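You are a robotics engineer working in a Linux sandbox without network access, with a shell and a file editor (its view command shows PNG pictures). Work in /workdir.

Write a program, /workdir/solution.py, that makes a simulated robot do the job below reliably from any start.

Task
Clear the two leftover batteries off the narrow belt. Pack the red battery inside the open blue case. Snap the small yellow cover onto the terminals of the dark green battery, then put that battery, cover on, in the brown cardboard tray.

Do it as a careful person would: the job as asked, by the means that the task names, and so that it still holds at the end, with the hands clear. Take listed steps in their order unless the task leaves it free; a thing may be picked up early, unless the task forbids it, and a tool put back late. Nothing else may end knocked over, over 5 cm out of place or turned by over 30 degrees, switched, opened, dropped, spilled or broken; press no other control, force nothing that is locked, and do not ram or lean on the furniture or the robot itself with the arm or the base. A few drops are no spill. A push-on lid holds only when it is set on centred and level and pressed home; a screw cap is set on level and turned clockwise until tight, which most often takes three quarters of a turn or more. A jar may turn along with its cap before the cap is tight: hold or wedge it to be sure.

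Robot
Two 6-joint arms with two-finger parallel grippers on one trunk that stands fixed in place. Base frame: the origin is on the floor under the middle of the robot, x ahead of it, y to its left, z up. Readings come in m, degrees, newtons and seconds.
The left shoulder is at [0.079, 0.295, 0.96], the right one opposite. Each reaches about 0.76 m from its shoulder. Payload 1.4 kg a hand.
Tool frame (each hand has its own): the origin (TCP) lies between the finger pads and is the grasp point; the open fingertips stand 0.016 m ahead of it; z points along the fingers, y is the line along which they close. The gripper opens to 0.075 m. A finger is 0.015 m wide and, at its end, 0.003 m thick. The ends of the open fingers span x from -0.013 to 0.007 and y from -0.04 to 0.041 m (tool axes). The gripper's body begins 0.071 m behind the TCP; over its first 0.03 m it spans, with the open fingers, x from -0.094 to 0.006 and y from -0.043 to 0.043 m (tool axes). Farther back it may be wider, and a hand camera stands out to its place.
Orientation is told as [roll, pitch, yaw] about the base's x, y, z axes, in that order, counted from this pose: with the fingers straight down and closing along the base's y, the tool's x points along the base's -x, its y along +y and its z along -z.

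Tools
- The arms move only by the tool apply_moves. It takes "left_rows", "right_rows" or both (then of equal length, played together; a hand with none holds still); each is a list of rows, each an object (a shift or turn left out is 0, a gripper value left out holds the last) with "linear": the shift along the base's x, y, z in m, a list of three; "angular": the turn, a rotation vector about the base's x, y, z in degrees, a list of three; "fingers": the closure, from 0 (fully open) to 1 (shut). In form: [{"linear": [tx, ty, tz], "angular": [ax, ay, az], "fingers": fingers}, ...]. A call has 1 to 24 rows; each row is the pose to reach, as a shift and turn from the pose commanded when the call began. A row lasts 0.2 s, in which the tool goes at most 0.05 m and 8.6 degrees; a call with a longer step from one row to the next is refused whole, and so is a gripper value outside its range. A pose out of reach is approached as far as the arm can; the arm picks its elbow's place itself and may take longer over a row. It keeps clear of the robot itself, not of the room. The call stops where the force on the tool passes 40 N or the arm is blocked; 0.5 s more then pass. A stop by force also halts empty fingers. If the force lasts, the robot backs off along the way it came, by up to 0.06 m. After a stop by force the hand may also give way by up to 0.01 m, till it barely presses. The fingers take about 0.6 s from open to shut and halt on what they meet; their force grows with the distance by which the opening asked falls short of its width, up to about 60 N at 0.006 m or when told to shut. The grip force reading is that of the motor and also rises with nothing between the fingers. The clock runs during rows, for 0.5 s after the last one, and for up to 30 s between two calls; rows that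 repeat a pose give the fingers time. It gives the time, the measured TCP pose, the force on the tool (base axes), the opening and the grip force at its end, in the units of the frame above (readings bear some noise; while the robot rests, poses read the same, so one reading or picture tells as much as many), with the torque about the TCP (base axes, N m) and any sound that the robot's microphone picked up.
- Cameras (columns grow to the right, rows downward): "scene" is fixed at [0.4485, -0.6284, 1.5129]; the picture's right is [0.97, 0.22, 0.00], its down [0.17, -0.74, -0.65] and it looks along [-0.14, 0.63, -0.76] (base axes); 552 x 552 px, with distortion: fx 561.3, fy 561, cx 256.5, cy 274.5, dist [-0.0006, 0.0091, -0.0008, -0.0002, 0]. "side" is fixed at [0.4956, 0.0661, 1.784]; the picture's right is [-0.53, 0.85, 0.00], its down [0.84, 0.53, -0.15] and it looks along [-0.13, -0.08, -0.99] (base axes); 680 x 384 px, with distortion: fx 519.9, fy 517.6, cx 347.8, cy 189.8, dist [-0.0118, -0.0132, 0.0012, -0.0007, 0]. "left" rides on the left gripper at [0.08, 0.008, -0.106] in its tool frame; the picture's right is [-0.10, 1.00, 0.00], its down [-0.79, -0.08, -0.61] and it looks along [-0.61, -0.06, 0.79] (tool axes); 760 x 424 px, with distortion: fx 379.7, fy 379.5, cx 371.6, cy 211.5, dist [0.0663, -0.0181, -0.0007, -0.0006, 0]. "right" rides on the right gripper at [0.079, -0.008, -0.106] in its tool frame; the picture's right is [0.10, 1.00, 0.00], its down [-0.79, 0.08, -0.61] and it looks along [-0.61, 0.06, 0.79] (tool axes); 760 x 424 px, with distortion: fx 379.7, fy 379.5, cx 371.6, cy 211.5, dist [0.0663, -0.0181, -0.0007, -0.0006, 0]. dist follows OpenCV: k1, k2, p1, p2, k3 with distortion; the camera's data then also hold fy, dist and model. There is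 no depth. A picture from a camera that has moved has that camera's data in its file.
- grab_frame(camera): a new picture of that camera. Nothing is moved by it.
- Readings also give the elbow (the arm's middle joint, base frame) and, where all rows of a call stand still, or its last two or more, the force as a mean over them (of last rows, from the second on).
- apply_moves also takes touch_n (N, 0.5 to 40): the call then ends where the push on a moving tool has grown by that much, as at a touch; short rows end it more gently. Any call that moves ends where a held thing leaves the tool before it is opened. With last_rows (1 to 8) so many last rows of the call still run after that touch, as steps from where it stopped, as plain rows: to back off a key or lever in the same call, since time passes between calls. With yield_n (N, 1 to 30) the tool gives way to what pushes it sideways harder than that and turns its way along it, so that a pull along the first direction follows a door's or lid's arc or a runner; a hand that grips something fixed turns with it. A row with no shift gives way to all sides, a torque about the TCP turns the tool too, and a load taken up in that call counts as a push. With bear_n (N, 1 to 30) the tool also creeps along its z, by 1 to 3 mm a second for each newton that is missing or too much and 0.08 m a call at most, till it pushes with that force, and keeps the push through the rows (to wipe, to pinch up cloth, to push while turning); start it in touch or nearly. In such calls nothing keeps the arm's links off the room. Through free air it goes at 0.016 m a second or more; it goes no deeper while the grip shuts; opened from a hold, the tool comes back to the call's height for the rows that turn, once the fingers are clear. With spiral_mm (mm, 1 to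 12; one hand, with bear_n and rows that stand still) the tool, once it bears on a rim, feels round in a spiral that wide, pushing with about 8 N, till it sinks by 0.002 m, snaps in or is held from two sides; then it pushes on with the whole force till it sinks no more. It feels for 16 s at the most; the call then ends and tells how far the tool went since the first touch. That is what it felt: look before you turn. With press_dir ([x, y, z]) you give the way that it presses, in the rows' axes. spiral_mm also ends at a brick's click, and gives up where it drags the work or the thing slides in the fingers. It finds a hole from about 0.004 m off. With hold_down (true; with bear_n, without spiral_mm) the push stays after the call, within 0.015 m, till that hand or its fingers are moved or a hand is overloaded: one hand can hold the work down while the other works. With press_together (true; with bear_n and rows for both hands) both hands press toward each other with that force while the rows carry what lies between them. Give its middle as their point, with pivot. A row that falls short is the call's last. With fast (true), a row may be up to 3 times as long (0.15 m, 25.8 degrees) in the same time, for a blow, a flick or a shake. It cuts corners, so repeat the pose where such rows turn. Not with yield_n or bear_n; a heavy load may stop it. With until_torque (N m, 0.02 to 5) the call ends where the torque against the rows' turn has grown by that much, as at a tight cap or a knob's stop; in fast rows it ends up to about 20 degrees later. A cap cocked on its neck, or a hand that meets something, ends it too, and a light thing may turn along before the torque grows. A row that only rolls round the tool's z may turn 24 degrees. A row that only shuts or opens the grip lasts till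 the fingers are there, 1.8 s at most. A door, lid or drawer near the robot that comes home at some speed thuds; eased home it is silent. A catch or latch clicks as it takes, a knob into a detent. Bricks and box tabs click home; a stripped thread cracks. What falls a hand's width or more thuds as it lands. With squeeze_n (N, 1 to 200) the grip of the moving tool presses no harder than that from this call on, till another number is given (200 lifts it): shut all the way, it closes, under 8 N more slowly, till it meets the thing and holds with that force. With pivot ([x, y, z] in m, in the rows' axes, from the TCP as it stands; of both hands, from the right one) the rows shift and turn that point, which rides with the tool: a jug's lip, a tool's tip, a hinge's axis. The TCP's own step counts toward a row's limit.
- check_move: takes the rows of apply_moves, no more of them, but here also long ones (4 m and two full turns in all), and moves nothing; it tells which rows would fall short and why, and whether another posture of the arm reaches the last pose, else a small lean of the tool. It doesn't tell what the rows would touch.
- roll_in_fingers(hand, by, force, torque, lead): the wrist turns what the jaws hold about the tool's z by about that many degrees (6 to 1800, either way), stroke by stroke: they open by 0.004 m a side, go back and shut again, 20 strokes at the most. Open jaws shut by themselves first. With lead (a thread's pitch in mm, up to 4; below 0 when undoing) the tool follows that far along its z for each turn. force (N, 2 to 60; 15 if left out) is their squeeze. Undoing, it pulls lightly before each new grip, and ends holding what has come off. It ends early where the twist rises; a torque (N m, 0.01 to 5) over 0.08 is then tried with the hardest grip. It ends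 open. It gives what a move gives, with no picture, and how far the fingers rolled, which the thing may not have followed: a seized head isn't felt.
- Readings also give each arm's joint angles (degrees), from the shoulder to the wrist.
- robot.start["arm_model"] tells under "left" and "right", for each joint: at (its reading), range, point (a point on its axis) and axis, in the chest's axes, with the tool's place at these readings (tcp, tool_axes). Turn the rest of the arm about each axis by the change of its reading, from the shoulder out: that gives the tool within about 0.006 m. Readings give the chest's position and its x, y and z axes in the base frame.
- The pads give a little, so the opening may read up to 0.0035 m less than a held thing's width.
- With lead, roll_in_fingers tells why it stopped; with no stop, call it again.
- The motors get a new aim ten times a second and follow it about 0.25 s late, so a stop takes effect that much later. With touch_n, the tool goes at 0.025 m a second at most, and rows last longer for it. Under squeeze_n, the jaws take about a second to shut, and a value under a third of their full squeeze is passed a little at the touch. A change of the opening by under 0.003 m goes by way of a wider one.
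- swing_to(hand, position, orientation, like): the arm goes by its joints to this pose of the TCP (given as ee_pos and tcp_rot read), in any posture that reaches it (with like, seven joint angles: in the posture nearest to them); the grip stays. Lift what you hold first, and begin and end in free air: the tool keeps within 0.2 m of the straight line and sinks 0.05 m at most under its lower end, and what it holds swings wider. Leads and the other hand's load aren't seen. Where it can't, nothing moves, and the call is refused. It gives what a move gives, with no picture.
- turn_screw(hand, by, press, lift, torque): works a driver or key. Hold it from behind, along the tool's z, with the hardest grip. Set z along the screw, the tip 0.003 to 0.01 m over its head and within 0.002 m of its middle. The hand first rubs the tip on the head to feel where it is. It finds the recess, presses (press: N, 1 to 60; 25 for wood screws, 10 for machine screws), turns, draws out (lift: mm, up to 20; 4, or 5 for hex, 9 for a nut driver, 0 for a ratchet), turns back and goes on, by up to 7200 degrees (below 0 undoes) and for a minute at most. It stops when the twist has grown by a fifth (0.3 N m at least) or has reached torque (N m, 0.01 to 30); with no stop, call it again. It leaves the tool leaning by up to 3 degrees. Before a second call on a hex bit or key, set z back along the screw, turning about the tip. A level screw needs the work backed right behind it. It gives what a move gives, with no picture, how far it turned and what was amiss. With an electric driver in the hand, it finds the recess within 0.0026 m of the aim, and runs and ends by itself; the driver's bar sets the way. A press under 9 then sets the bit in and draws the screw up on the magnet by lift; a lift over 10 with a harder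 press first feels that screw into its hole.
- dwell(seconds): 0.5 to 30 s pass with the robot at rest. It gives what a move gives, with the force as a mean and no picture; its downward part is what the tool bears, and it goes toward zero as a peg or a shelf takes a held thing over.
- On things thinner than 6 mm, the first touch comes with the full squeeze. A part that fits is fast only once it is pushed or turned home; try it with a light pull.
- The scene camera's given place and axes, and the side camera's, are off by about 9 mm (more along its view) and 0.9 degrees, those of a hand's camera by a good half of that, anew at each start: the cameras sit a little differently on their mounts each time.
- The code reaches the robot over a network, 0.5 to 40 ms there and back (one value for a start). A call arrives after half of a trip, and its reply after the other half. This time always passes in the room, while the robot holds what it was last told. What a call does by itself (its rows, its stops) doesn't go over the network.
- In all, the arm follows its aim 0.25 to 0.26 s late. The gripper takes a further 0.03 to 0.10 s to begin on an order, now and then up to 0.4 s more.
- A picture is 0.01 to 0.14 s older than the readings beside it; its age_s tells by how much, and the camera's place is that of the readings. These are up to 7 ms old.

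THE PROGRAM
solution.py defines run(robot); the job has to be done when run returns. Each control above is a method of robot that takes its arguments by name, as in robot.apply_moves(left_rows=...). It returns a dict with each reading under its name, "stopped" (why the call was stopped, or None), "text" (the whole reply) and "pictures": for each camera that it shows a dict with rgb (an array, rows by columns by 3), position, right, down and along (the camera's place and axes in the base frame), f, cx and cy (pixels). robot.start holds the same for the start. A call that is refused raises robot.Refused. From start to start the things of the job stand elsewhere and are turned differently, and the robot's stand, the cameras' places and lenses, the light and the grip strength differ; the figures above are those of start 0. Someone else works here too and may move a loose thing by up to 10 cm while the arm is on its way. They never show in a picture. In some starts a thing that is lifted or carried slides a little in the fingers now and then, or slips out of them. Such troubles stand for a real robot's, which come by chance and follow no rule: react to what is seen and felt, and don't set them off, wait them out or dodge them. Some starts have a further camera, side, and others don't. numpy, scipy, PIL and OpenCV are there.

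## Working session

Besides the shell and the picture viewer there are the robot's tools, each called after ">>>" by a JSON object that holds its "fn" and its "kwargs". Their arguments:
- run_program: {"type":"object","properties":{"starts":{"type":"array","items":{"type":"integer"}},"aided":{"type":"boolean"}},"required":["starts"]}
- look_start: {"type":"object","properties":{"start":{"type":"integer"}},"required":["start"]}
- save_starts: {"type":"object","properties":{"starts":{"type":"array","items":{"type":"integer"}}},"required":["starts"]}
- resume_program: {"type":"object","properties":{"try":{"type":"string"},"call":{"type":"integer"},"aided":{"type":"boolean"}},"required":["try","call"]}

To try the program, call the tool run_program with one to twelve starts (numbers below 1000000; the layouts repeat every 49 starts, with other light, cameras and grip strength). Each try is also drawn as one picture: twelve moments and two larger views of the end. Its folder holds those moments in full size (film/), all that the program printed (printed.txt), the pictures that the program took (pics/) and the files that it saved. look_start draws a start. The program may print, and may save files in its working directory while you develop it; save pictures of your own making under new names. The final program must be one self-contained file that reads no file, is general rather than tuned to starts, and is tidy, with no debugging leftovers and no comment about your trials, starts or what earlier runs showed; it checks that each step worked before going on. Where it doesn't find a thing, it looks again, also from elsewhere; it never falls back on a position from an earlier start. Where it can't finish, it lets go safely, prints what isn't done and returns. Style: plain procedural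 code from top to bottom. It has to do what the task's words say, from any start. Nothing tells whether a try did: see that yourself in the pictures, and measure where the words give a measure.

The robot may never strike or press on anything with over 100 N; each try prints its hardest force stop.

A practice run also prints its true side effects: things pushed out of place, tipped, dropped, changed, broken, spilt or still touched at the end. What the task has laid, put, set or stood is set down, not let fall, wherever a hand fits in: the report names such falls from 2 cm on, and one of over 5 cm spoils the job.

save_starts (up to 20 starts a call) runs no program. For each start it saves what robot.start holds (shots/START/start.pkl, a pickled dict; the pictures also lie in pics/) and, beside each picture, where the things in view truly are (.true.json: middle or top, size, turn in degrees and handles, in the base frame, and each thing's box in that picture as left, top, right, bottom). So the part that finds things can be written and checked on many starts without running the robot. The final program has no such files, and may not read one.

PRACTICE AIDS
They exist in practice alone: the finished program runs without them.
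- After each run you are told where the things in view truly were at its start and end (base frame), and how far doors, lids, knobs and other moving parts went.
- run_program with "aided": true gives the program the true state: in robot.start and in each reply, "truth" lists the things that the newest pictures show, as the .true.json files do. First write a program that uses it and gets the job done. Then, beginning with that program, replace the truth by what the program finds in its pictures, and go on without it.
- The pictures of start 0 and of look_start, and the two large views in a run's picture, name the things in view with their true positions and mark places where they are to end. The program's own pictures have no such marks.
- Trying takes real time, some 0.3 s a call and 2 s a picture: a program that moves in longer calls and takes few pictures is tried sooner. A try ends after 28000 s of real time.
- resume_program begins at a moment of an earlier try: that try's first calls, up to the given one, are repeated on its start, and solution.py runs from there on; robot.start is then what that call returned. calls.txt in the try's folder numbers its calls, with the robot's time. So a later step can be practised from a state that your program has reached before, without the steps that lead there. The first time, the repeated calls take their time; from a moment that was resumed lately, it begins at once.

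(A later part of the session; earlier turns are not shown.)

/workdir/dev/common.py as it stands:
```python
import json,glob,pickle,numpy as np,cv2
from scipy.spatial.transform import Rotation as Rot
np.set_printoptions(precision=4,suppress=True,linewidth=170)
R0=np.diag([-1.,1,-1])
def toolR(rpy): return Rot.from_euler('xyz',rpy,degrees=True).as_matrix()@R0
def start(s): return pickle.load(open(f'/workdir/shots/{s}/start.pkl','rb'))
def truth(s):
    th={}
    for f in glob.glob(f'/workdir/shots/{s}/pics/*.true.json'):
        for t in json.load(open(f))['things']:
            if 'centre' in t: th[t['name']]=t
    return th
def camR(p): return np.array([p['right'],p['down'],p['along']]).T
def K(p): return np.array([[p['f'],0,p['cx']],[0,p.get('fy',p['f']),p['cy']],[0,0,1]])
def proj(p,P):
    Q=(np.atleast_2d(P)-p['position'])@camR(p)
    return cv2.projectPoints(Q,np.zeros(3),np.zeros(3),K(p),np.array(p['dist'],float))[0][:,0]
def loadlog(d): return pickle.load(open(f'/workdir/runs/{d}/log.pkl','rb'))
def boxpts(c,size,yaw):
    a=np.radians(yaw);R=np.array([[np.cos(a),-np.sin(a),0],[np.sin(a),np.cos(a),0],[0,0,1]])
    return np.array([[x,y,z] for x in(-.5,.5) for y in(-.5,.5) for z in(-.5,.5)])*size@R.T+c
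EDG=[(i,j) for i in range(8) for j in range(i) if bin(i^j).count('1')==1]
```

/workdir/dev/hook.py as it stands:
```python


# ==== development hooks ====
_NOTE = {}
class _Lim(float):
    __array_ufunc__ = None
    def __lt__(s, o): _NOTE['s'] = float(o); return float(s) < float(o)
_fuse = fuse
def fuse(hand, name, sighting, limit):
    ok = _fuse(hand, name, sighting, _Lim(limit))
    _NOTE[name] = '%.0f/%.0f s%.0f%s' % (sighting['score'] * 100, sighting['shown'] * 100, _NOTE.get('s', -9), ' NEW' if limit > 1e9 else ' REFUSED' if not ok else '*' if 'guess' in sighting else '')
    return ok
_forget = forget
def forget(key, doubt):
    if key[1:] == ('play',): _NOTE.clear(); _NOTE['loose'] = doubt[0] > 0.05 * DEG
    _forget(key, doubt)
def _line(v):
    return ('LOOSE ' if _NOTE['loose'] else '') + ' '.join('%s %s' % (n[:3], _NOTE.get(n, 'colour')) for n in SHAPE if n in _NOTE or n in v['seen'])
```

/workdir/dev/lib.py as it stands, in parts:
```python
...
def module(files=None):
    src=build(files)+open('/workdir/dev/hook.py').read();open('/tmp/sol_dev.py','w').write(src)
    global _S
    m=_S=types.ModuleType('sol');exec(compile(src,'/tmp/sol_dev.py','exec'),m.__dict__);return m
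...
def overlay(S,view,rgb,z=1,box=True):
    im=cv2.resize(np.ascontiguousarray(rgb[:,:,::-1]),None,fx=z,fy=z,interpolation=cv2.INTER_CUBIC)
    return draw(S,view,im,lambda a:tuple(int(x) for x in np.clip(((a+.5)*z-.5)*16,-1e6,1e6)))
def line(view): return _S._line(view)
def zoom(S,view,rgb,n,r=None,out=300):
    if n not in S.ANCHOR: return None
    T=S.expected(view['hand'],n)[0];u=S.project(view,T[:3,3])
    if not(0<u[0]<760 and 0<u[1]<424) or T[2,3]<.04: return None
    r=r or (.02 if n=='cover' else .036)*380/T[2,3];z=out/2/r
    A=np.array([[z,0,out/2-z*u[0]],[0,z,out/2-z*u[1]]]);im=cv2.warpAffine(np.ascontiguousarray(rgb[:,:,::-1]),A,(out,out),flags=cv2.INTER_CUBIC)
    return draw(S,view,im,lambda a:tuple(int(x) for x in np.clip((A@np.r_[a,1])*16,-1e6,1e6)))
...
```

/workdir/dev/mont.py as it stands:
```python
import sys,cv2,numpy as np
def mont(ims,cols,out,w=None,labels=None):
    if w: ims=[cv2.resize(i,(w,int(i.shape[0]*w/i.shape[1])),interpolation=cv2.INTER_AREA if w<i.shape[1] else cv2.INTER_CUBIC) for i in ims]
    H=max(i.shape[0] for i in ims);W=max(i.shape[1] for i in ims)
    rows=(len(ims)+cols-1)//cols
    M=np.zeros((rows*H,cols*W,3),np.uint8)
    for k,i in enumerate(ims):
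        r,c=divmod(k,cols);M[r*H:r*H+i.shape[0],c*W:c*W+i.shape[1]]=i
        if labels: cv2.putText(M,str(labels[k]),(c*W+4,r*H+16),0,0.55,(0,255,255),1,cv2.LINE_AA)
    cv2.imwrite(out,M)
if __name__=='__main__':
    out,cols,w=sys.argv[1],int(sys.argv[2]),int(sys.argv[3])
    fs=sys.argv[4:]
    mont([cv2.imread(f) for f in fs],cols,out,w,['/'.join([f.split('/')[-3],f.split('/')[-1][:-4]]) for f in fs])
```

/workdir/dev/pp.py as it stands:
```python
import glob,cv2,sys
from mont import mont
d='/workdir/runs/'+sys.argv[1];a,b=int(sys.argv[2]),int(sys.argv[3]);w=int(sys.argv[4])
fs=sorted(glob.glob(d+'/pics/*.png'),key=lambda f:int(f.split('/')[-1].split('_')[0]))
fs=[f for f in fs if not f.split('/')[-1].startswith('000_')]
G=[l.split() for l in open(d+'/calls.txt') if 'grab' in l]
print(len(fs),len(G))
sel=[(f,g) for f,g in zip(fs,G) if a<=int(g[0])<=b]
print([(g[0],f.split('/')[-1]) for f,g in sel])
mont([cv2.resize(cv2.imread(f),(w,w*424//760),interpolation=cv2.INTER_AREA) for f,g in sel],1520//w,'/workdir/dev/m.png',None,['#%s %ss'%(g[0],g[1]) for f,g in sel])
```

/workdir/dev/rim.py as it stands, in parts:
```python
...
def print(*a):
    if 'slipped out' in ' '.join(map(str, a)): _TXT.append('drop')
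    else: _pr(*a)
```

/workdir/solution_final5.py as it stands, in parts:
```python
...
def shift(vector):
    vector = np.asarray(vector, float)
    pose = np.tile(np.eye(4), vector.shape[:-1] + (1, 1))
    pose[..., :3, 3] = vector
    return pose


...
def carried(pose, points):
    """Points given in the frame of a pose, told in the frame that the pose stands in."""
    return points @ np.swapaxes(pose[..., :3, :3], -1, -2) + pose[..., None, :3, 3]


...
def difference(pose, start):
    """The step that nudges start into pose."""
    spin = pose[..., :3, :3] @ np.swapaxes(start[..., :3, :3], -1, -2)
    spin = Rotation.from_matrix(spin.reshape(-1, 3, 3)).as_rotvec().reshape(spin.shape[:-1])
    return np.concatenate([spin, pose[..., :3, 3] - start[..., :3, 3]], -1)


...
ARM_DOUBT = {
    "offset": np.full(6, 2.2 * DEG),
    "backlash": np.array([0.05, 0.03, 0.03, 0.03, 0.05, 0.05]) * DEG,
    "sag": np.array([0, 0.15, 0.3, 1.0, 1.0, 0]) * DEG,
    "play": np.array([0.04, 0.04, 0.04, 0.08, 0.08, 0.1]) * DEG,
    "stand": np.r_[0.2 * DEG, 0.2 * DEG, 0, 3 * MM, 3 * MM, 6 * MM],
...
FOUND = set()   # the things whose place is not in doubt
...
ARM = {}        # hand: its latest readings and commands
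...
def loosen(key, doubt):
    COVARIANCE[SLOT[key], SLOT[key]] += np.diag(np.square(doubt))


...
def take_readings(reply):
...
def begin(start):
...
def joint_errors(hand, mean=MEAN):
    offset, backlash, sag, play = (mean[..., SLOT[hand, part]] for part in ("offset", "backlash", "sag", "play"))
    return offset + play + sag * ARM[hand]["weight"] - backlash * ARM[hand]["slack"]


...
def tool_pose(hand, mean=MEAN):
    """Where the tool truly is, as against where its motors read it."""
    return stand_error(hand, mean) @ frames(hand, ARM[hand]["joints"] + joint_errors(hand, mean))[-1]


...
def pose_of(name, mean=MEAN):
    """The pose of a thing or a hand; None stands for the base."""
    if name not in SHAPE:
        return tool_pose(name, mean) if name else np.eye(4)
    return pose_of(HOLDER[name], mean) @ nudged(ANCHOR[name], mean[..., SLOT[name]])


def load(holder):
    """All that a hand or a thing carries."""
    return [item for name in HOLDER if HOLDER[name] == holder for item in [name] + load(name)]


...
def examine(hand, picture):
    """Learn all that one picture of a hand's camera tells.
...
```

```bash
cd /workdir/dev; ls ../runs/058_start439309/pics | grep png | head -32 | tr '\n' ' '; cat > rq2.py <<'E'
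from lib import *
import json
from numpy.linalg import inv
from scipy.spatial.transform import Rotation as R
S=module();st=pickle.load(open('/workdir/shots/439309/start.pkl','rb'));S.begin(st)
D='/workdir/runs/058_start439309/pics/';rd={k:v for k,v in st.items() if k!='pictures'};ims={};zs={}
def ex(k,h,p):
    c0=S.tool_pose(h);v=S.examine(h,p);print(k,h[0],(S.difference(S.tool_pose(h),c0)[3:]*1e3).round(1),line(v),np.degrees(S.joint_errors(h)).round(1));ims[k]=overlay(S,v,p['rgb']);zs[k]=zoom(S,v,p['rgb'],'cover')
def pic(k,h,op=.075,D=D):
    f=D+'%03d_%s'%(k,h);p=json.load(open(f+'.json'));p['rgb']=cv2.imread(f+'.png')[...,::-1].copy()
    C=S.shift(p['position']);C[:3,:3]=R.from_matrix(np.transpose([p['right'],p['down'],p['along']])).as_matrix();T=C@inv(S.ARM[h]['mount'])
    rd.update({h+'_ee_pos':T[:3,3],h+'_tcp_rot':R.from_matrix((T@inv(S.FINGERS_DOWN))[:3,:3]).as_euler('xyz',degrees=True),h+'_opening':op});S.take_readings(rd);ex(k,h,p)
    if op<.02: print('     tip in cover',(S.carried(inv(S.pose_of('cover'))@S.tool_pose(h),np.array([[.00655,0,.01626]]))[0]*1e3).round(1),'read',T[:3,3].round(4),'cover',S.pose_of('cover')[:3,3].round(4),S.pose_of('cover')[2,:3].round(2),'tool y',S.tool_pose(h)[:3,1].round(2))
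for h in S.HANDS: ex(h,h,st['pictures'][h])
S.FOUND.clear()
for h in S.HANDS: S.loosen((h,'offset'),S.ARM_DOUBT['offset'])
F=sorted(f.split('/')[-1][:-4].split('_') for f in glob.glob(D+'*.png') if '/000_' not in f)
for k,h in F[:5]: pic(int(k),h)
S.FOUND.discard('red')
pic(int(F[14][0]),'left',.0515)
for k,o in[(85,.0515),(91,.009),(95,.009)]: pic(k,'left',o)
pic(109,'left',.009,'/workdir/runs/059_start439309/pics/')
mont([cv2.resize(ims[w],(538,300)) for w in (91,)]+[np.hstack([zs[91],zs[95]])[:,31:-31]]+[np.hstack([zs[109],zs[85]])[:,31:-31]],3,'m.png',None,['91','91 95','109 85'])
E
OMP_NUM_THREADS=1 timeout 500 python3 rq2.py
```

```text
000_left.png 000_right.png 000_scene.png 000_side.png 003_right.png 006_right.png 009_left.png 012_left.png 014_left.png 020_left.png 028_right.png 031_right.png 036_left.png 038_left.png 041_left.png 049_left.png 055_left.png 060_left.png 062_left.png 068_left.png 082_left.png 085_left.png 091_left.png 095_left.png 117_right.png 121_left.png 126_left.png 130_left.png 151_right.png 155_left.png 160_left.png 163_left.png left l [-13.7  -6.3 -13.9] cas 51/49 s-0 NEW gap 100/39 s2 NEW gre 77/100 s0 NEW red 90/100 s-0 NEW [ 1.4  1.8  2.1  1.5 -1.2  1.4]
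right r [-2.8 13.8  0.6] tra 95/63 s1 NEW cas 76/94 s3 gap 98/57 s1 gre 70/77 s2* cov 71/100 s0 NEW red 84/100 s7 [ 2.7 -1.8  0.5 -2.2 -1.3 -2.2]
3 r [ 0.8  5.2 -7.2] cas 65/61 s0 NEW gap 89/22 s0 NEW gre 50/100 s0 NEW cov 78/100 s1 NEW [ 3.2 -0.9  0.5 -3.2 -0.4 -1.7]
6 r [ -1.8 -15.6   3. ] tra 93/46 s1 NEW gap 100/22 s1 gre 73/100 s2 cov 85/100 s1 [ 0.7 -1.2  0.6 -2.8 -0.6 -0.2]
9 l [11.   9.   2.5] cas 69/92 s1 gap 97/44 s0 gre 82/100 s6 red 93/100 s0 NEW [ 0.5  5.8 -3.4  3.1 -0.2  3.1]
12 l [-4.9 10.1  5.7] tra 87/24 s0 cas 84/59 s10 gap 95/54 s3 gre 87/100 s0 red 68/100 s0 [ 0.8  3.7 -1.   3.8  0.3  2.7]
14 l [ 1.2 -6.5  5.4] LOOSE tra 96/37 s1 gap 82/40 s1 gre 64/100 s16 cov 68/100 s2 red 80/100 s1 [ 0.   3.5 -2.7  5.5  0.3  3.1]
62 l [ 4.2  1.2 -2.3] LOOSE cas 67/95 s1 NEW gap 100/32 s5 [ 0.2  3.7 -2.7  4.5  0.2  3.2]
85 l [-5.4 -4.7  5.2] tra 63/76 s12 gap 55/24 s0 cov 88/100 s12 [-0.1  3.5 -3.1  5.2  0.5  3.8]
91 l [0.6 1.7 1.3] tra 70/60 s1 gap 100/18 s4* cov 88/100 s8 [-0.3  3.2 -3.2  5.8  0.7  3.7]
     tip in cover [ 4.2 -1.5 16.6] read [ 0.4712 -0.1067  0.7977] cover [ 0.4638 -0.0964  0.741 ] [ 0.01 -0.    1.  ] tool y [1.   0.01 0.01]
95 l [0.1 1.  0.4] tra 78/35 s1 gre 43/22 s1 cov 85/90 s3 [-0.2  3.  -2.9  5.9  0.6  3.6]
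     tip in cover [ 4.4 -2.   4.9] read [ 0.4703 -0.1082  0.7857] cover [ 0.4634 -0.0962  0.741 ] [ 0.02 -0.    1.  ] tool y [ 1.    0.01 -0.  ]
109 l [ 0.6 -1.4  2. ] gre colour cov 65/58 s14 [ 0.   2.7 -2.9  5.9  0.5  3.5]
     tip in cover [ 4.6 -2.7 -4.9] read [ 0.4679 -0.1097  0.7744] cover [ 0.4633 -0.096   0.741 ] [ 0.02 -0.    1.  ] tool y [ 1.    0.01 -0.01]
```

View /workdir/dev/m.png

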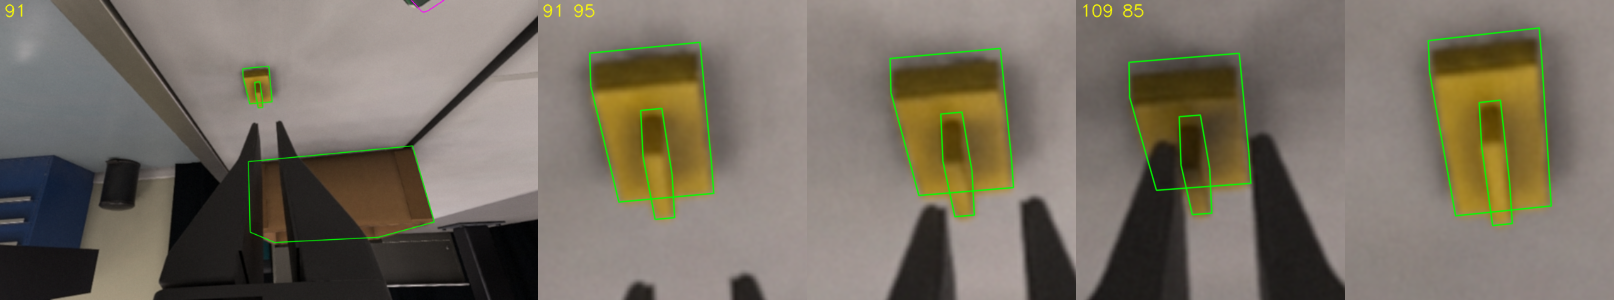

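```bash
cd /workdir; cmp solution.py solution_final5.py && echo same
```

```text
same
```

>>> {"fn": "run_program", "kwargs": {"starts": [181510,545145,657621,789932,413085,694216,858811,271070,392784,838451,419378,166610]}}

```text
start 181510: the program ran to its end; ended at 180 s after 134 calls; force stops 0; side effects: none; picture: runs/061_start181510/film.png
truly, at the start (base frame, m): block battery middle [0.494, 0.052, 0.744], turned 25.0 degrees; blue battery case top [0.5, 0.262, 0.738], turned 34.0 degrees; used battery middle [0.452, -0.055, 0.759], turned 2.0 degrees; shipping tray top [0.495, -0.336, 0.74], turned -106.0 degrees; terminal cover middle [0.47, -0.1, 0.741], turned -90.0 degrees; shipping tray middle [0.495, -0.336, 0.771], turned -106.0 degrees; battery case middle [0.5, 0.262, 0.748], turned 34.0 degrees
truly, at the end (base frame, m): block battery middle [0.514, 0.276, 0.748], turned -48.0 degrees; blue battery case top [0.5, 0.262, 0.738], turned 34.0 degrees; used battery middle [0.493, -0.337, 0.764], turned -102.0 degrees; shipping tray top [0.495, -0.336, 0.74], turned -106.0 degrees; terminal cover middle [0.493, -0.337, 0.791], turned -101.0 degrees; shipping tray middle [0.495, -0.336, 0.771], turned -106.0 degrees; battery case middle [0.5, 0.262, 0.748], turned 34.0 degrees
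truly, parts that move: infeed mode selector turns from -35 (shut) to 35 (open) degrees: -35 at the start, -35 to -35 on the way, -35 at the end; infeed start button slides from 0 (shut) to 3 (open) mm: -0 at the start, -0 to -0 on the way, -0 at the end; infeed emergency stop slides from 0 (shut) to 6 (open) mm: 0 at the start, 0 to 0 on the way, 0 at the end; infeed main switch turns from 0 (shut) to 90 (open) degrees: 90 at the start, 90 to 90 on the way, 90 at the end

start 545145: the program ran to its end; ended at 186 s after 135 calls; force stops 0; side effects: none; picture: runs/061_start545145/film.png
truly, at the start (base frame, m): block battery middle [0.563, 0.132, 0.744], turned 34.0 degrees; blue battery case top [0.519, 0.375, 0.738], turned -162.0 degrees; used battery middle [0.564, 0.033, 0.759], turned -17.0 degrees; shipping tray top [0.505, -0.306, 0.74], turned -8.0 degrees; terminal cover middle [0.47, -0.05, 0.741], turned -90.0 degrees; shipping tray middle [0.505, -0.306, 0.771], turned -8.0 degrees; battery case middle [0.519, 0.375, 0.748], turned -162.0 degrees
truly, at the end (base frame, m): block battery middle [0.518, 0.375, 0.748], turned -75.0 degrees; blue battery case top [0.519, 0.375, 0.738], turned -162.0 degrees; used battery middle [0.506, -0.307, 0.764], turned -2.0 degrees; shipping tray top [0.505, -0.306, 0.74], turned -8.0 degrees; terminal cover middle [0.506, -0.307, 0.791], turned 0.0 degrees; shipping tray middle [0.505, -0.306, 0.771], turned -8.0 degrees; battery case middle [0.519, 0.375, 0.748], turned -162.0 degrees
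truly, parts that move: infeed mode selector turns from -35 (shut) to 35 (open) degrees: -35 at the start, -35 to -35 on the way, -35 at the end
Setback: the red battery is not where it was

start 657621: the program ran to its end; ended at 231 s after 161 calls; force stops 0; side effects: none; picture: runs/061_start657621/film.png
truly, at the start (base frame, m): block battery middle [0.512, 0.026, 0.744], turned 70.0 degrees; blue battery case top [0.436, 0.318, 0.739], turned -161.0 degrees; used battery middle [0.447, 0.047, 0.759], turned 88.0 degrees; shipping tray top [0.455, -0.249, 0.74], turned 105.0 degrees; terminal cover middle [0.42, -0.1, 0.741], turned -90.0 degrees; shipping tray middle [0.455, -0.249, 0.771], turned 105.0 degrees; battery case middle [0.436, 0.318, 0.749], turned -161.0 degrees; tape measure middle [0.65, 0.228, 0.768], turned -90.0 degrees
truly, at the end (base frame, m): block battery middle [0.421, 0.311, 0.748], turned 18.0 degrees; blue battery case top [0.436, 0.318, 0.739], turned -161.0 degrees; used battery middle [0.453, -0.246, 0.764], turned -76.0 degrees; shipping tray top [0.455, -0.249, 0.74], turned 105.0 degrees; terminal cover middle [0.453, -0.246, 0.791], turned 106.0 degrees; battery case middle [0.436, 0.318, 0.749], turned -161.0 degrees; shipping tray middle [0.455, -0.249, 0.771], turned 105.0 degrees; tape measure middle [0.65, 0.228, 0.768], turned -90.0 degrees
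truly, parts that move: infeed start button slides from 0 (shut) to 3 (open) mm: -0 at the start, -0 to -0 on the way, -0 at the end; infeed mode selector turns from -35 (shut) to 35 (open) degrees: -35 at the start, -35 to -35 on the way, -35 at the end; infeed emergency stop slides from 0 (shut) to 6 (open) mm: 0 at the start, 0 to 0 on the way, 0 at the end; infeed main switch turns from 0 (shut) to 90 (open) degrees: 90 at the start, 90 to 90 on the way, 90 at the end
Setback: the red battery has moved
Setback: the red battery is not where it was

start 789932: the program ran to its end; ended at 208 s after 155 calls; force stops 0; side effects: none; picture: runs/061_start789932/film.png
truly, at the start (base frame, m): block battery middle [0.54, 0.063, 0.744], turned -82.0 degrees; blue battery case top [0.589, 0.183, 0.738], turned 66.0 degrees; used battery middle [0.61, 0.006, 0.759], turned -132.0 degrees; shipping tray top [0.546, -0.372, 0.74], turned 5.0 degrees; terminal cover middle [0.52, -0.1, 0.741], turned -90.0 degrees; shipping tray middle [0.546, -0.372, 0.771], turned 5.0 degrees
truly, at the end (base frame, m): block battery middle [0.588, 0.182, 0.748], turned -25.0 degrees; blue battery case top [0.589, 0.183, 0.738], turned 66.0 degrees; used battery middle [0.517, -0.375, 0.764], turned -169.0 degrees; shipping tray top [0.546, -0.372, 0.74], turned 5.0 degrees; terminal cover middle [0.517, -0.375, 0.791], turned -171.0 degrees; shipping tray middle [0.546, -0.372, 0.771], turned 5.0 degrees; battery case middle [0.589, 0.183, 0.748], turned 66.0 degrees
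truly, parts that move: infeed mode selector turns from -35 (shut) to 35 (open) degrees: -35 at the start, -35 to -35 on the way, -35 at the end; infeed start button slides from 0 (shut) to 3 (open) mm: -0 at the start, -0 to -0 on the way, -0 at the end; infeed emergency stop slides from 0 (shut) to 6 (open) mm: 0 at the start, 0 to 0 on the way, 0 at the end; infeed main switch turns from 0 (shut) to 90 (open) degrees: 90 at the start, 90 to 90 on the way, 90 at the end

start 413085: the program ran to its end; ended at 205 s after 148 calls; force stops 0; side effects: none; picture: runs/061_start413085/film.png
truly, at the start (base frame, m): block battery middle [0.513, 0.087, 0.744], turned -153.0 degrees; blue battery case top [0.563, 0.351, 0.738], turned -56.0 degrees; used battery middle [0.479, 0.16, 0.76], turned 81.0 degrees; shipping tray top [0.566, -0.311, 0.74], turned 169.0 degrees; terminal cover middle [0.52, -0.05, 0.741], turned -90.0 degrees; battery case middle [0.563, 0.351, 0.748], turned -56.0 degrees
truly, at the end (base frame, m): block battery middle [0.563, 0.353, 0.748], turned -146.0 degrees; blue battery case top [0.563, 0.351, 0.738], turned -56.0 degrees; used battery middle [0.565, -0.29, 0.764], turned 76.0 degrees; shipping tray top [0.566, -0.311, 0.74], turned 169.0 degrees; terminal cover middle [0.565, -0.29, 0.791], turned -104.0 degrees; battery case middle [0.563, 0.351, 0.748], turned -56.0 degrees; shipping tray middle [0.566, -0.311, 0.771], turned 169.0 degrees
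truly, parts that move: infeed start button slides from 0 (shut) to 3 (open) mm: -0 at the start, -0 to -0 on the way, -0 at the end; infeed mode selector turns from -35 (shut) to 35 (open) degrees: -35 at the start, -35 to -35 on the way, -35 at the end; infeed emergency stop slides from 0 (shut) to 6 (open) mm: 0 at the start, 0 to 0 on the way, 0 at the end; infeed main switch turns from 0 (shut) to 90 (open) degrees: 90 at the start, 90 to 90 on the way, 90 at the end
Setback: stopped in row 5 (left hand): the held thing left the tool; the commanded pose is now the measured one

start 694216: the program ran to its end; ended at 176 s after 132 calls; force stops 0; side effects: none; picture: runs/061_start694216/film.png
truly, at the start (base frame, m): block battery middle [0.478, 0.031, 0.744], turned 129.0 degrees; blue battery case top [0.494, 0.276, 0.738], turned -4.0 degrees; used battery middle [0.522, -0.059, 0.759], turned -87.0 degrees; shipping tray top [0.525, -0.399, 0.739], turned 86.0 degrees; terminal cover middle [0.47, -0.15, 0.741], turned -90.0 degrees; shipping tray middle [0.525, -0.399, 0.77], turned 86.0 degrees; battery case middle [0.494, 0.276, 0.748], turned -4.0 degrees
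truly, at the end (base frame, m): block battery middle [0.491, 0.276, 0.748], turned -92.0 degrees; blue battery case top [0.494, 0.276, 0.738], turned -4.0 degrees; used battery middle [0.523, -0.402, 0.763], turned 85.0 degrees; shipping tray top [0.525, -0.399, 0.739], turned 86.0 degrees; terminal cover middle [0.523, -0.402, 0.791], turned -96.0 degrees; shipping tray middle [0.525, -0.399, 0.77], turned 86.0 degrees; battery case middle [0.494, 0.276, 0.748], turned -4.0 degrees
truly, parts that move: infeed mode selector turns from -35 (shut) to 35 (open) degrees: -35 at the start, -35 to -35 on the way, -35 at the end; infeed start button slides from 0 (shut) to 3 (open) mm: -0 at the start, -0 to -0 on the way, -0 at the end; infeed emergency stop slides from 0 (shut) to 6 (open) mm: 0 at the start, 0 to 0 on the way, 0 at the end
Setback: the red battery is not where it was

start 858811: the program ran to its end; ended at 220 s after 159 calls; force stops 0; side effects: none; picture: runs/061_start858811/film.png
truly, at the start (base frame, m): block battery middle [0.559, 0.142, 0.744], turned 72.0 degrees; blue battery case top [0.584, 0.243, 0.738], turned 150.0 degrees; used battery middle [0.561, -0.011, 0.759], turned 129.0 degrees; shipping tray top [0.563, -0.234, 0.74], turned 3.0 degrees; terminal cover middle [0.52, -0.1, 0.741], turned -90.0 degrees; shipping tray middle [0.563, -0.234, 0.771], turned 3.0 degrees
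truly, at the end (base frame, m): block battery middle [0.569, 0.253, 0.748], turned 148.0 degrees; blue battery case top [0.584, 0.243, 0.738], turned 150.0 degrees; used battery middle [0.566, -0.235, 0.764], turned -166.0 degrees; shipping tray top [0.563, -0.234, 0.74], turned 3.0 degrees; terminal cover middle [0.566, -0.235, 0.791], turned 14.0 degrees; shipping tray middle [0.563, -0.234, 0.771], turned 3.0 degrees; battery case middle [0.584, 0.243, 0.748], turned 150.0 degrees
truly, parts that move: infeed mode selector turns from -35 (shut) to 35 (open) degrees: -35 at the start, -35 to -35 on the way, -35 at the end; infeed start button slides from 0 (shut) to 3 (open) mm: -0 at the start, -0 to -0 on the way, -0 at the end; infeed emergency stop slides from 0 (shut) to 6 (open) mm: 0 at the start, 0 to 0 on the way, 0 at the end; infeed main switch turns from 0 (shut) to 90 (open) degrees: 90 at the start, 90 to 90 on the way, 90 at the end

start 271070: the program ran to its end; ended at 319 s after 210 calls; force stops 0; side effects: none; picture: runs/061_start271070/film.png
truly, at the start (base frame, m): block battery middle [0.463, 0.248, 0.744], turned 139.0 degrees; blue battery case top [0.486, 0.353, 0.739], turned -169.0 degrees; used battery middle [0.556, 0.117, 0.759], turned -164.0 degrees; shipping tray top [0.505, -0.204, 0.74], turned 111.0 degrees; terminal cover middle [0.47, -0.05, 0.741], turned -90.0 degrees; battery case middle [0.486, 0.353, 0.748], turned -169.0 degrees; shipping tray middle [0.505, -0.204, 0.771], turned 111.0 degrees
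truly, at the end (base frame, m): block battery middle [0.485, 0.356, 0.748], turned -86.0 degrees; blue battery case top [0.486, 0.353, 0.738], turned -169.0 degrees; used battery middle [0.502, -0.206, 0.764], turned 118.0 degrees; shipping tray top [0.505, -0.204, 0.74], turned 111.0 degrees; battery case middle [0.486, 0.353, 0.748], turned -169.0 degrees; terminal cover middle [0.502, -0.206, 0.791], turned -62.0 degrees; shipping tray middle [0.505, -0.204, 0.771], turned 111.0 degrees
truly, parts that move: infeed mode selector turns from -35 (shut) to 35 (open) degrees: -35 at the start, -35 to -35 on the way, -35 at the end; infeed start button slides from 0 (shut) to 3 (open) mm: -0 at the start, -0 to -0 on the way, -0 at the end; infeed emergency stop slides from 0 (shut) to 6 (open) mm: 0 at the start, 0 to 0 on the way, 0 at the end; infeed main switch turns from 0 (shut) to 90 (open) degrees: 90 at the start, 90 to 90 on the way, 90 at the end
Setback: stopped in row 7 (left hand): the held thing left the tool; the commanded pose is now the measured one
Setback: stopped in row 22 (left hand): the held thing left the tool; the commanded pose is now the measured one
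Setback: the red battery has moved

start 392784: the program ran to its end; ended at 179 s after 135 calls; force stops 0; side effects: none; picture: runs/061_start392784/film.png
truly, at the start (base frame, m): block battery middle [0.483, 0.078, 0.744], turned 78.0 degrees; blue battery case top [0.448, 0.31, 0.738], turned 75.0 degrees; used battery middle [0.432, 0.109, 0.759], turned 100.0 degrees; shipping tray top [0.47, -0.254, 0.739], turned -89.0 degrees; terminal cover middle [0.42, -0.05, 0.741], turned -90.0 degrees; battery case middle [0.448, 0.31, 0.748], turned 75.0 degrees; shipping tray middle [0.47, -0.254, 0.77], turned -89.0 degrees
truly, at the end (base frame, m): block battery middle [0.454, 0.326, 0.748], turned 167.0 degrees; blue battery case top [0.448, 0.31, 0.738], turned 75.0 degrees; used battery middle [0.469, -0.253, 0.763], turned -2.0 degrees; shipping tray top [0.47, -0.254, 0.739], turned -89.0 degrees; terminal cover middle [0.469, -0.253, 0.791], turned 178.0 degrees; battery case middle [0.448, 0.31, 0.748], turned 75.0 degrees; shipping tray middle [0.47, -0.254, 0.77], turned -89.0 degrees
truly, parts that move: infeed start button slides from 0 (shut) to 3 (open) mm: -0 at the start, -0 to -0 on the way, -0 at the end; infeed mode selector turns from -35 (shut) to 35 (open) degrees: -35 at the start, -35 to -35 on the way, -35 at the end; infeed emergency stop slides from 0 (shut) to 6 (open) mm: 0 at the start, 0 to 0 on the way, 0 at the end

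start 838451: the program ran to its end; ended at 174 s after 133 calls; force stops 0; side effects: none; picture: runs/061_start838451/film.png
truly, at the start (base frame, m): block battery middle [0.455, 0.011, 0.744], turned 85.0 degrees; blue battery case top [0.504, 0.301, 0.738], turned 42.0 degrees; used battery middle [0.517, -0.021, 0.759], turned 159.0 degrees; shipping tray top [0.503, -0.262, 0.74], turned 0.0 degrees; terminal cover middle [0.47, -0.1, 0.741], turned -90.0 degrees; shipping tray middle [0.503, -0.262, 0.771], turned 0.0 degrees; battery case middle [0.504, 0.301, 0.748], turned 42.0 degrees
truly, at the end (base frame, m): block battery middle [0.505, 0.303, 0.748], turned 124.0 degrees; blue battery case top [0.504, 0.301, 0.738], turned 42.0 degrees; used battery middle [0.504, -0.26, 0.764], turned -95.0 degrees; shipping tray top [0.503, -0.262, 0.74], turned 0.0 degrees; terminal cover middle [0.504, -0.26, 0.791], turned -95.0 degrees; shipping tray middle [0.503, -0.262, 0.771], turned 0.0 degrees; battery case middle [0.504, 0.301, 0.748], turned 42.0 degrees
truly, parts that move: infeed start button slides from 0 (shut) to 3 (open) mm: -0 at the start, -0 to -0 on the way, -0 at the end; infeed mode selector turns from -35 (shut) to 35 (open) degrees: -35 at the start, -35 to -35 on the way, -35 at the end; infeed emergency stop slides from 0 (shut) to 6 (open) mm: 0 at the start, 0 to 0 on the way, 0 at the end; infeed main switch turns from 0 (shut) to 90 (open) degrees: 90 at the start, 90 to 90 on the way, 90 at the end

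start 419378: the program ran to its end; ended at 182 s after 146 calls; force stops 0; side effects: used battery/cap is still touched; picture: runs/061_start419378/film.png
truly, at the start (base frame, m): block battery middle [0.489, 0.166, 0.744], turned -77.0 degrees; blue battery case top [0.531, 0.269, 0.738], turned 114.0 degrees; used battery middle [0.606, -0.014, 0.759], turned 168.0 degrees; shipping tray top [0.55, -0.242, 0.74], turned 93.0 degrees; terminal cover middle [0.52, -0.1, 0.741], turned -90.0 degrees; shipping tray middle [0.55, -0.242, 0.771], turned 93.0 degrees; battery case middle [0.531, 0.269, 0.748], turned 114.0 degrees
truly, at the end (base frame, m): block battery middle [0.527, 0.268, 0.748], turned 30.0 degrees; blue battery case top [0.531, 0.269, 0.738], turned 114.0 degrees; used battery middle [0.606, -0.014, 0.759], turned 168.0 degrees; shipping tray top [0.55, -0.242, 0.74], turned 93.0 degrees; terminal cover middle [0.528, -0.109, 1.302], turned -109.0 degrees; shipping tray middle [0.55, -0.242, 0.771], turned 93.0 degrees
truly, parts that move: infeed mode selector turns from -35 (shut) to 35 (open) degrees: -35 at the start, -35 to -35 on the way, -35 at the end; infeed start button slides from 0 (shut) to 3 (open) mm: -0 at the start, -0 to -0 on the way, -0 at the end; infeed emergency stop slides from 0 (shut) to 6 (open) mm: 0 at the start, 0 to 0 on the way, 0 at the end; infeed main switch turns from 0 (shut) to 90 (open) degrees: 90 at the start, 90 to 90 on the way, 90 at the end
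Setback: the left hand reaches no place for the cover
Setback: the left hand reaches no place for the cover
Setback: the left hand reaches no place for the cover
Setback: the left hand reaches no place for the cover
Setback: the left hand reaches no place for the cover
Setback: the left hand reaches no place for the cover
Setback: the left hand reaches no place for the cover
Setback: the left hand reaches no place for the cover
Setback: the left hand reaches no place for the cover
Setback: the left hand reaches no place for the cover
Setback: the left hand reaches no place for the cover
Setback: the left hand reaches no place for the cover
Setback: the left hand reaches no place for the cover
Setback: the left hand reaches no place for the cover
Setback: the left hand reaches no place for the cover
Setback: the left hand reaches no place for the cover
Setback: the left hand reaches no place for the cover
Setback: the left hand reaches no place for the cover
Setback: the left hand reaches no place for the cover
Setback: the left hand reaches no place for the cover
Setback: the left hand reaches no place for the cover
Setback: the left hand reaches no place for the cover
Setback: the left hand reaches no place for the cover
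Setback: the left hand reaches no place for the cover
Setback: the left hand reaches no place for the cover
Setback: the left hand reaches no place for the cover
Not done: the cover is not on the green battery
Not done: the green battery is not in the tray

start 166610: the program ran to its end; ended at 225 s after 165 calls; force stops 0; side effects: none; picture: runs/061_start166610/film.png
truly, at the start (base frame, m): block battery middle [0.563, 0.017, 0.744], turned 42.0 degrees; blue battery case top [0.585, 0.279, 0.738], turned 20.0 degrees; used battery middle [0.596, -0.153, 0.759], turned -59.0 degrees; shipping tray top [0.529, -0.434, 0.74], turned -89.0 degrees; terminal cover middle [0.52, -0.15, 0.741], turned -90.0 degrees
truly, at the end (base frame, m): block battery middle [0.573, 0.273, 0.748], turned 113.0 degrees; blue battery case top [0.585, 0.279, 0.738], turned 20.0 degrees; used battery middle [0.53, -0.435, 0.764], turned -175.0 degrees; shipping tray top [0.529, -0.434, 0.74], turned -89.0 degrees; terminal cover middle [0.53, -0.435, 0.791], turned -175.0 degrees; shipping tray middle [0.529, -0.434, 0.771], turned -89.0 degrees; battery case middle [0.585, 0.279, 0.748], turned 20.0 degrees
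truly, parts that move: infeed mode selector turns from -35 (shut) to 35 (open) degrees: -35 at the start, -35 to -35 on the way, -35 at the end; infeed start button slides from 0 (shut) to 3 (open) mm: -0 at the start, -0 to -0 on the way, -0 at the end; infeed emergency stop slides from 0 (shut) to 6 (open) mm: 0 at the start, 0 to 0 on the way, 0 at the end; infeed main switch turns from 0 (shut) to 90 (open) degrees: 90 at the start, 90 to 90 on the way, 90 at the end
```

```bash
cd /workdir/dev; grep -v apply_moves ../runs/061_start419378/calls.txt | awk '{printf "%s:%s ", $1, substr($4,1,1)}'; echo; python3 - <<'E'
import json,glob
for f in sorted(glob.glob('/workdir/runs/061_start419378/pics/*.json')):
    if 'true' in f or 'scene' in f or 'side' in f: continue
    j=json.load(open(f));print(f.split('/')[-1][:5],[round(x,2) for x in j['position']],end='; ')
E
python3 pp.py 061_start419378 72 146 380
```

```text
3:g 5:g 8:g 10:g 12:g 17:g 21:g 25:g 27:g 31:g 42:g 44:g 48:g 63:g 67:g 68:d 72:g 73:d 77:g 78:d 80:g 81:d 83:g 84:d 86:g 87:d 89:g 90:d 92:g 93:d 95:g 96:d 98:g 99:d 101:g 102:d 104:g 105:d 107:g 108:d 110:g 111:d 113:g 114:d 116:g 117:d 119:g 120:d 122:g 123:d 125:g 126:d 128:g 129:d 131:g 132:d 134:g 135:d 137:g 138:d 140:g 141:d 143:g 144:d 146:g 
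000_l [0.18, 0.47, 1.1]; 000_r [0.23, -0.14, 1.1]; 004_r [0.37, -0.15, 1.0]; 006_r [0.35, -0.29, 1.0]; 010_l [0.34, 0.26, 0.99]; 013_l [0.37, 0.14, 1.0]; 015_l [0.49, 0.27, 0.87]; 021_l [0.48, 0.27, 0.85]; 026_l [0.48, 0.27, 0.83]; 031_l [0.48, 0.27, 0.85]; 034_l [0.43, 0.23, 0.88]; 038_l [0.43, 0.22, 0.84]; 051_l [0.43, 0.22, 0.88]; 054_l [0.54, 0.03, 0.8]; 059_l [0.54, 0.03, 0.79]; 076_l [0.54, 0.03, 0.76]; 081_l [0.54, 0.03, 0.78]; 087_l [0.54, 0.03, 0.81]; 093_l [0.54, 0.03, 0.85]; 097_l [0.55, 0.03, 0.87]; 100_l [0.55, 0.03, 0.9]; 104_l [0.54, 0.03, 0.91]; 107_l [0.54, 0.03, 0.93]; 111_l [0.55, 0.03, 0.95]; 114_l [0.55, 0.03, 0.96]; 117_l [0.54, 0.03, 0.98]; 121_l [0.55, 0.03, 0.99]; 124_l [0.55, 0.03, 1.01]; 128_l [0.55, 0.03, 1.03]; 131_l [0.55, 0.03, 1.04]; 135_l [0.55, 0.03, 1.06]; 138_l [0.55, 0.03, 1.07]; 141_l [0.55, 0.03, 1.08]; 145_l [0.55, 0.03, 1.1]; 148_l [0.55, 0.03, 1.11]; 152_l [0.55, 0.02, 1.13]; 155_l [0.56, 0.02, 1.14]; 158_l [0.56, 0.02, 1.16]; 162_l [0.56, 0.02, 1.17]; 165_l [0.56, 0.01, 1.19]; 168_l [0.57, 0.01, 1.21]; 172_l [0.57, 0.01, 1.23]; 40 40
[('72', '087_left.png'), ('77', '093_left.png'), ('80', '097_left.png'), ('83', '100_left.png'), ('86', '104_left.png'), ('89', '107_left.png'), ('92', '111_left.png'), ('95', '114_left.png'), ('98', '117_left.png'), ('101', '121_left.png'), ('104', '124_left.png'), ('107', '128_left.png'), ('110', '131_left.png'), ('113', '135_left.png'), ('116', '138_left.png'), ('119', '141_left.png'), ('122', '145_left.png'), ('125', '148_left.png'), ('128', '152_left.png'), ('131', '155_left.png'), ('134', '158_left.png'), ('137', '162_left.png'), ('140', '165_left.png'), ('143', '168_left.png'), ('146', '172_left.png')]
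```

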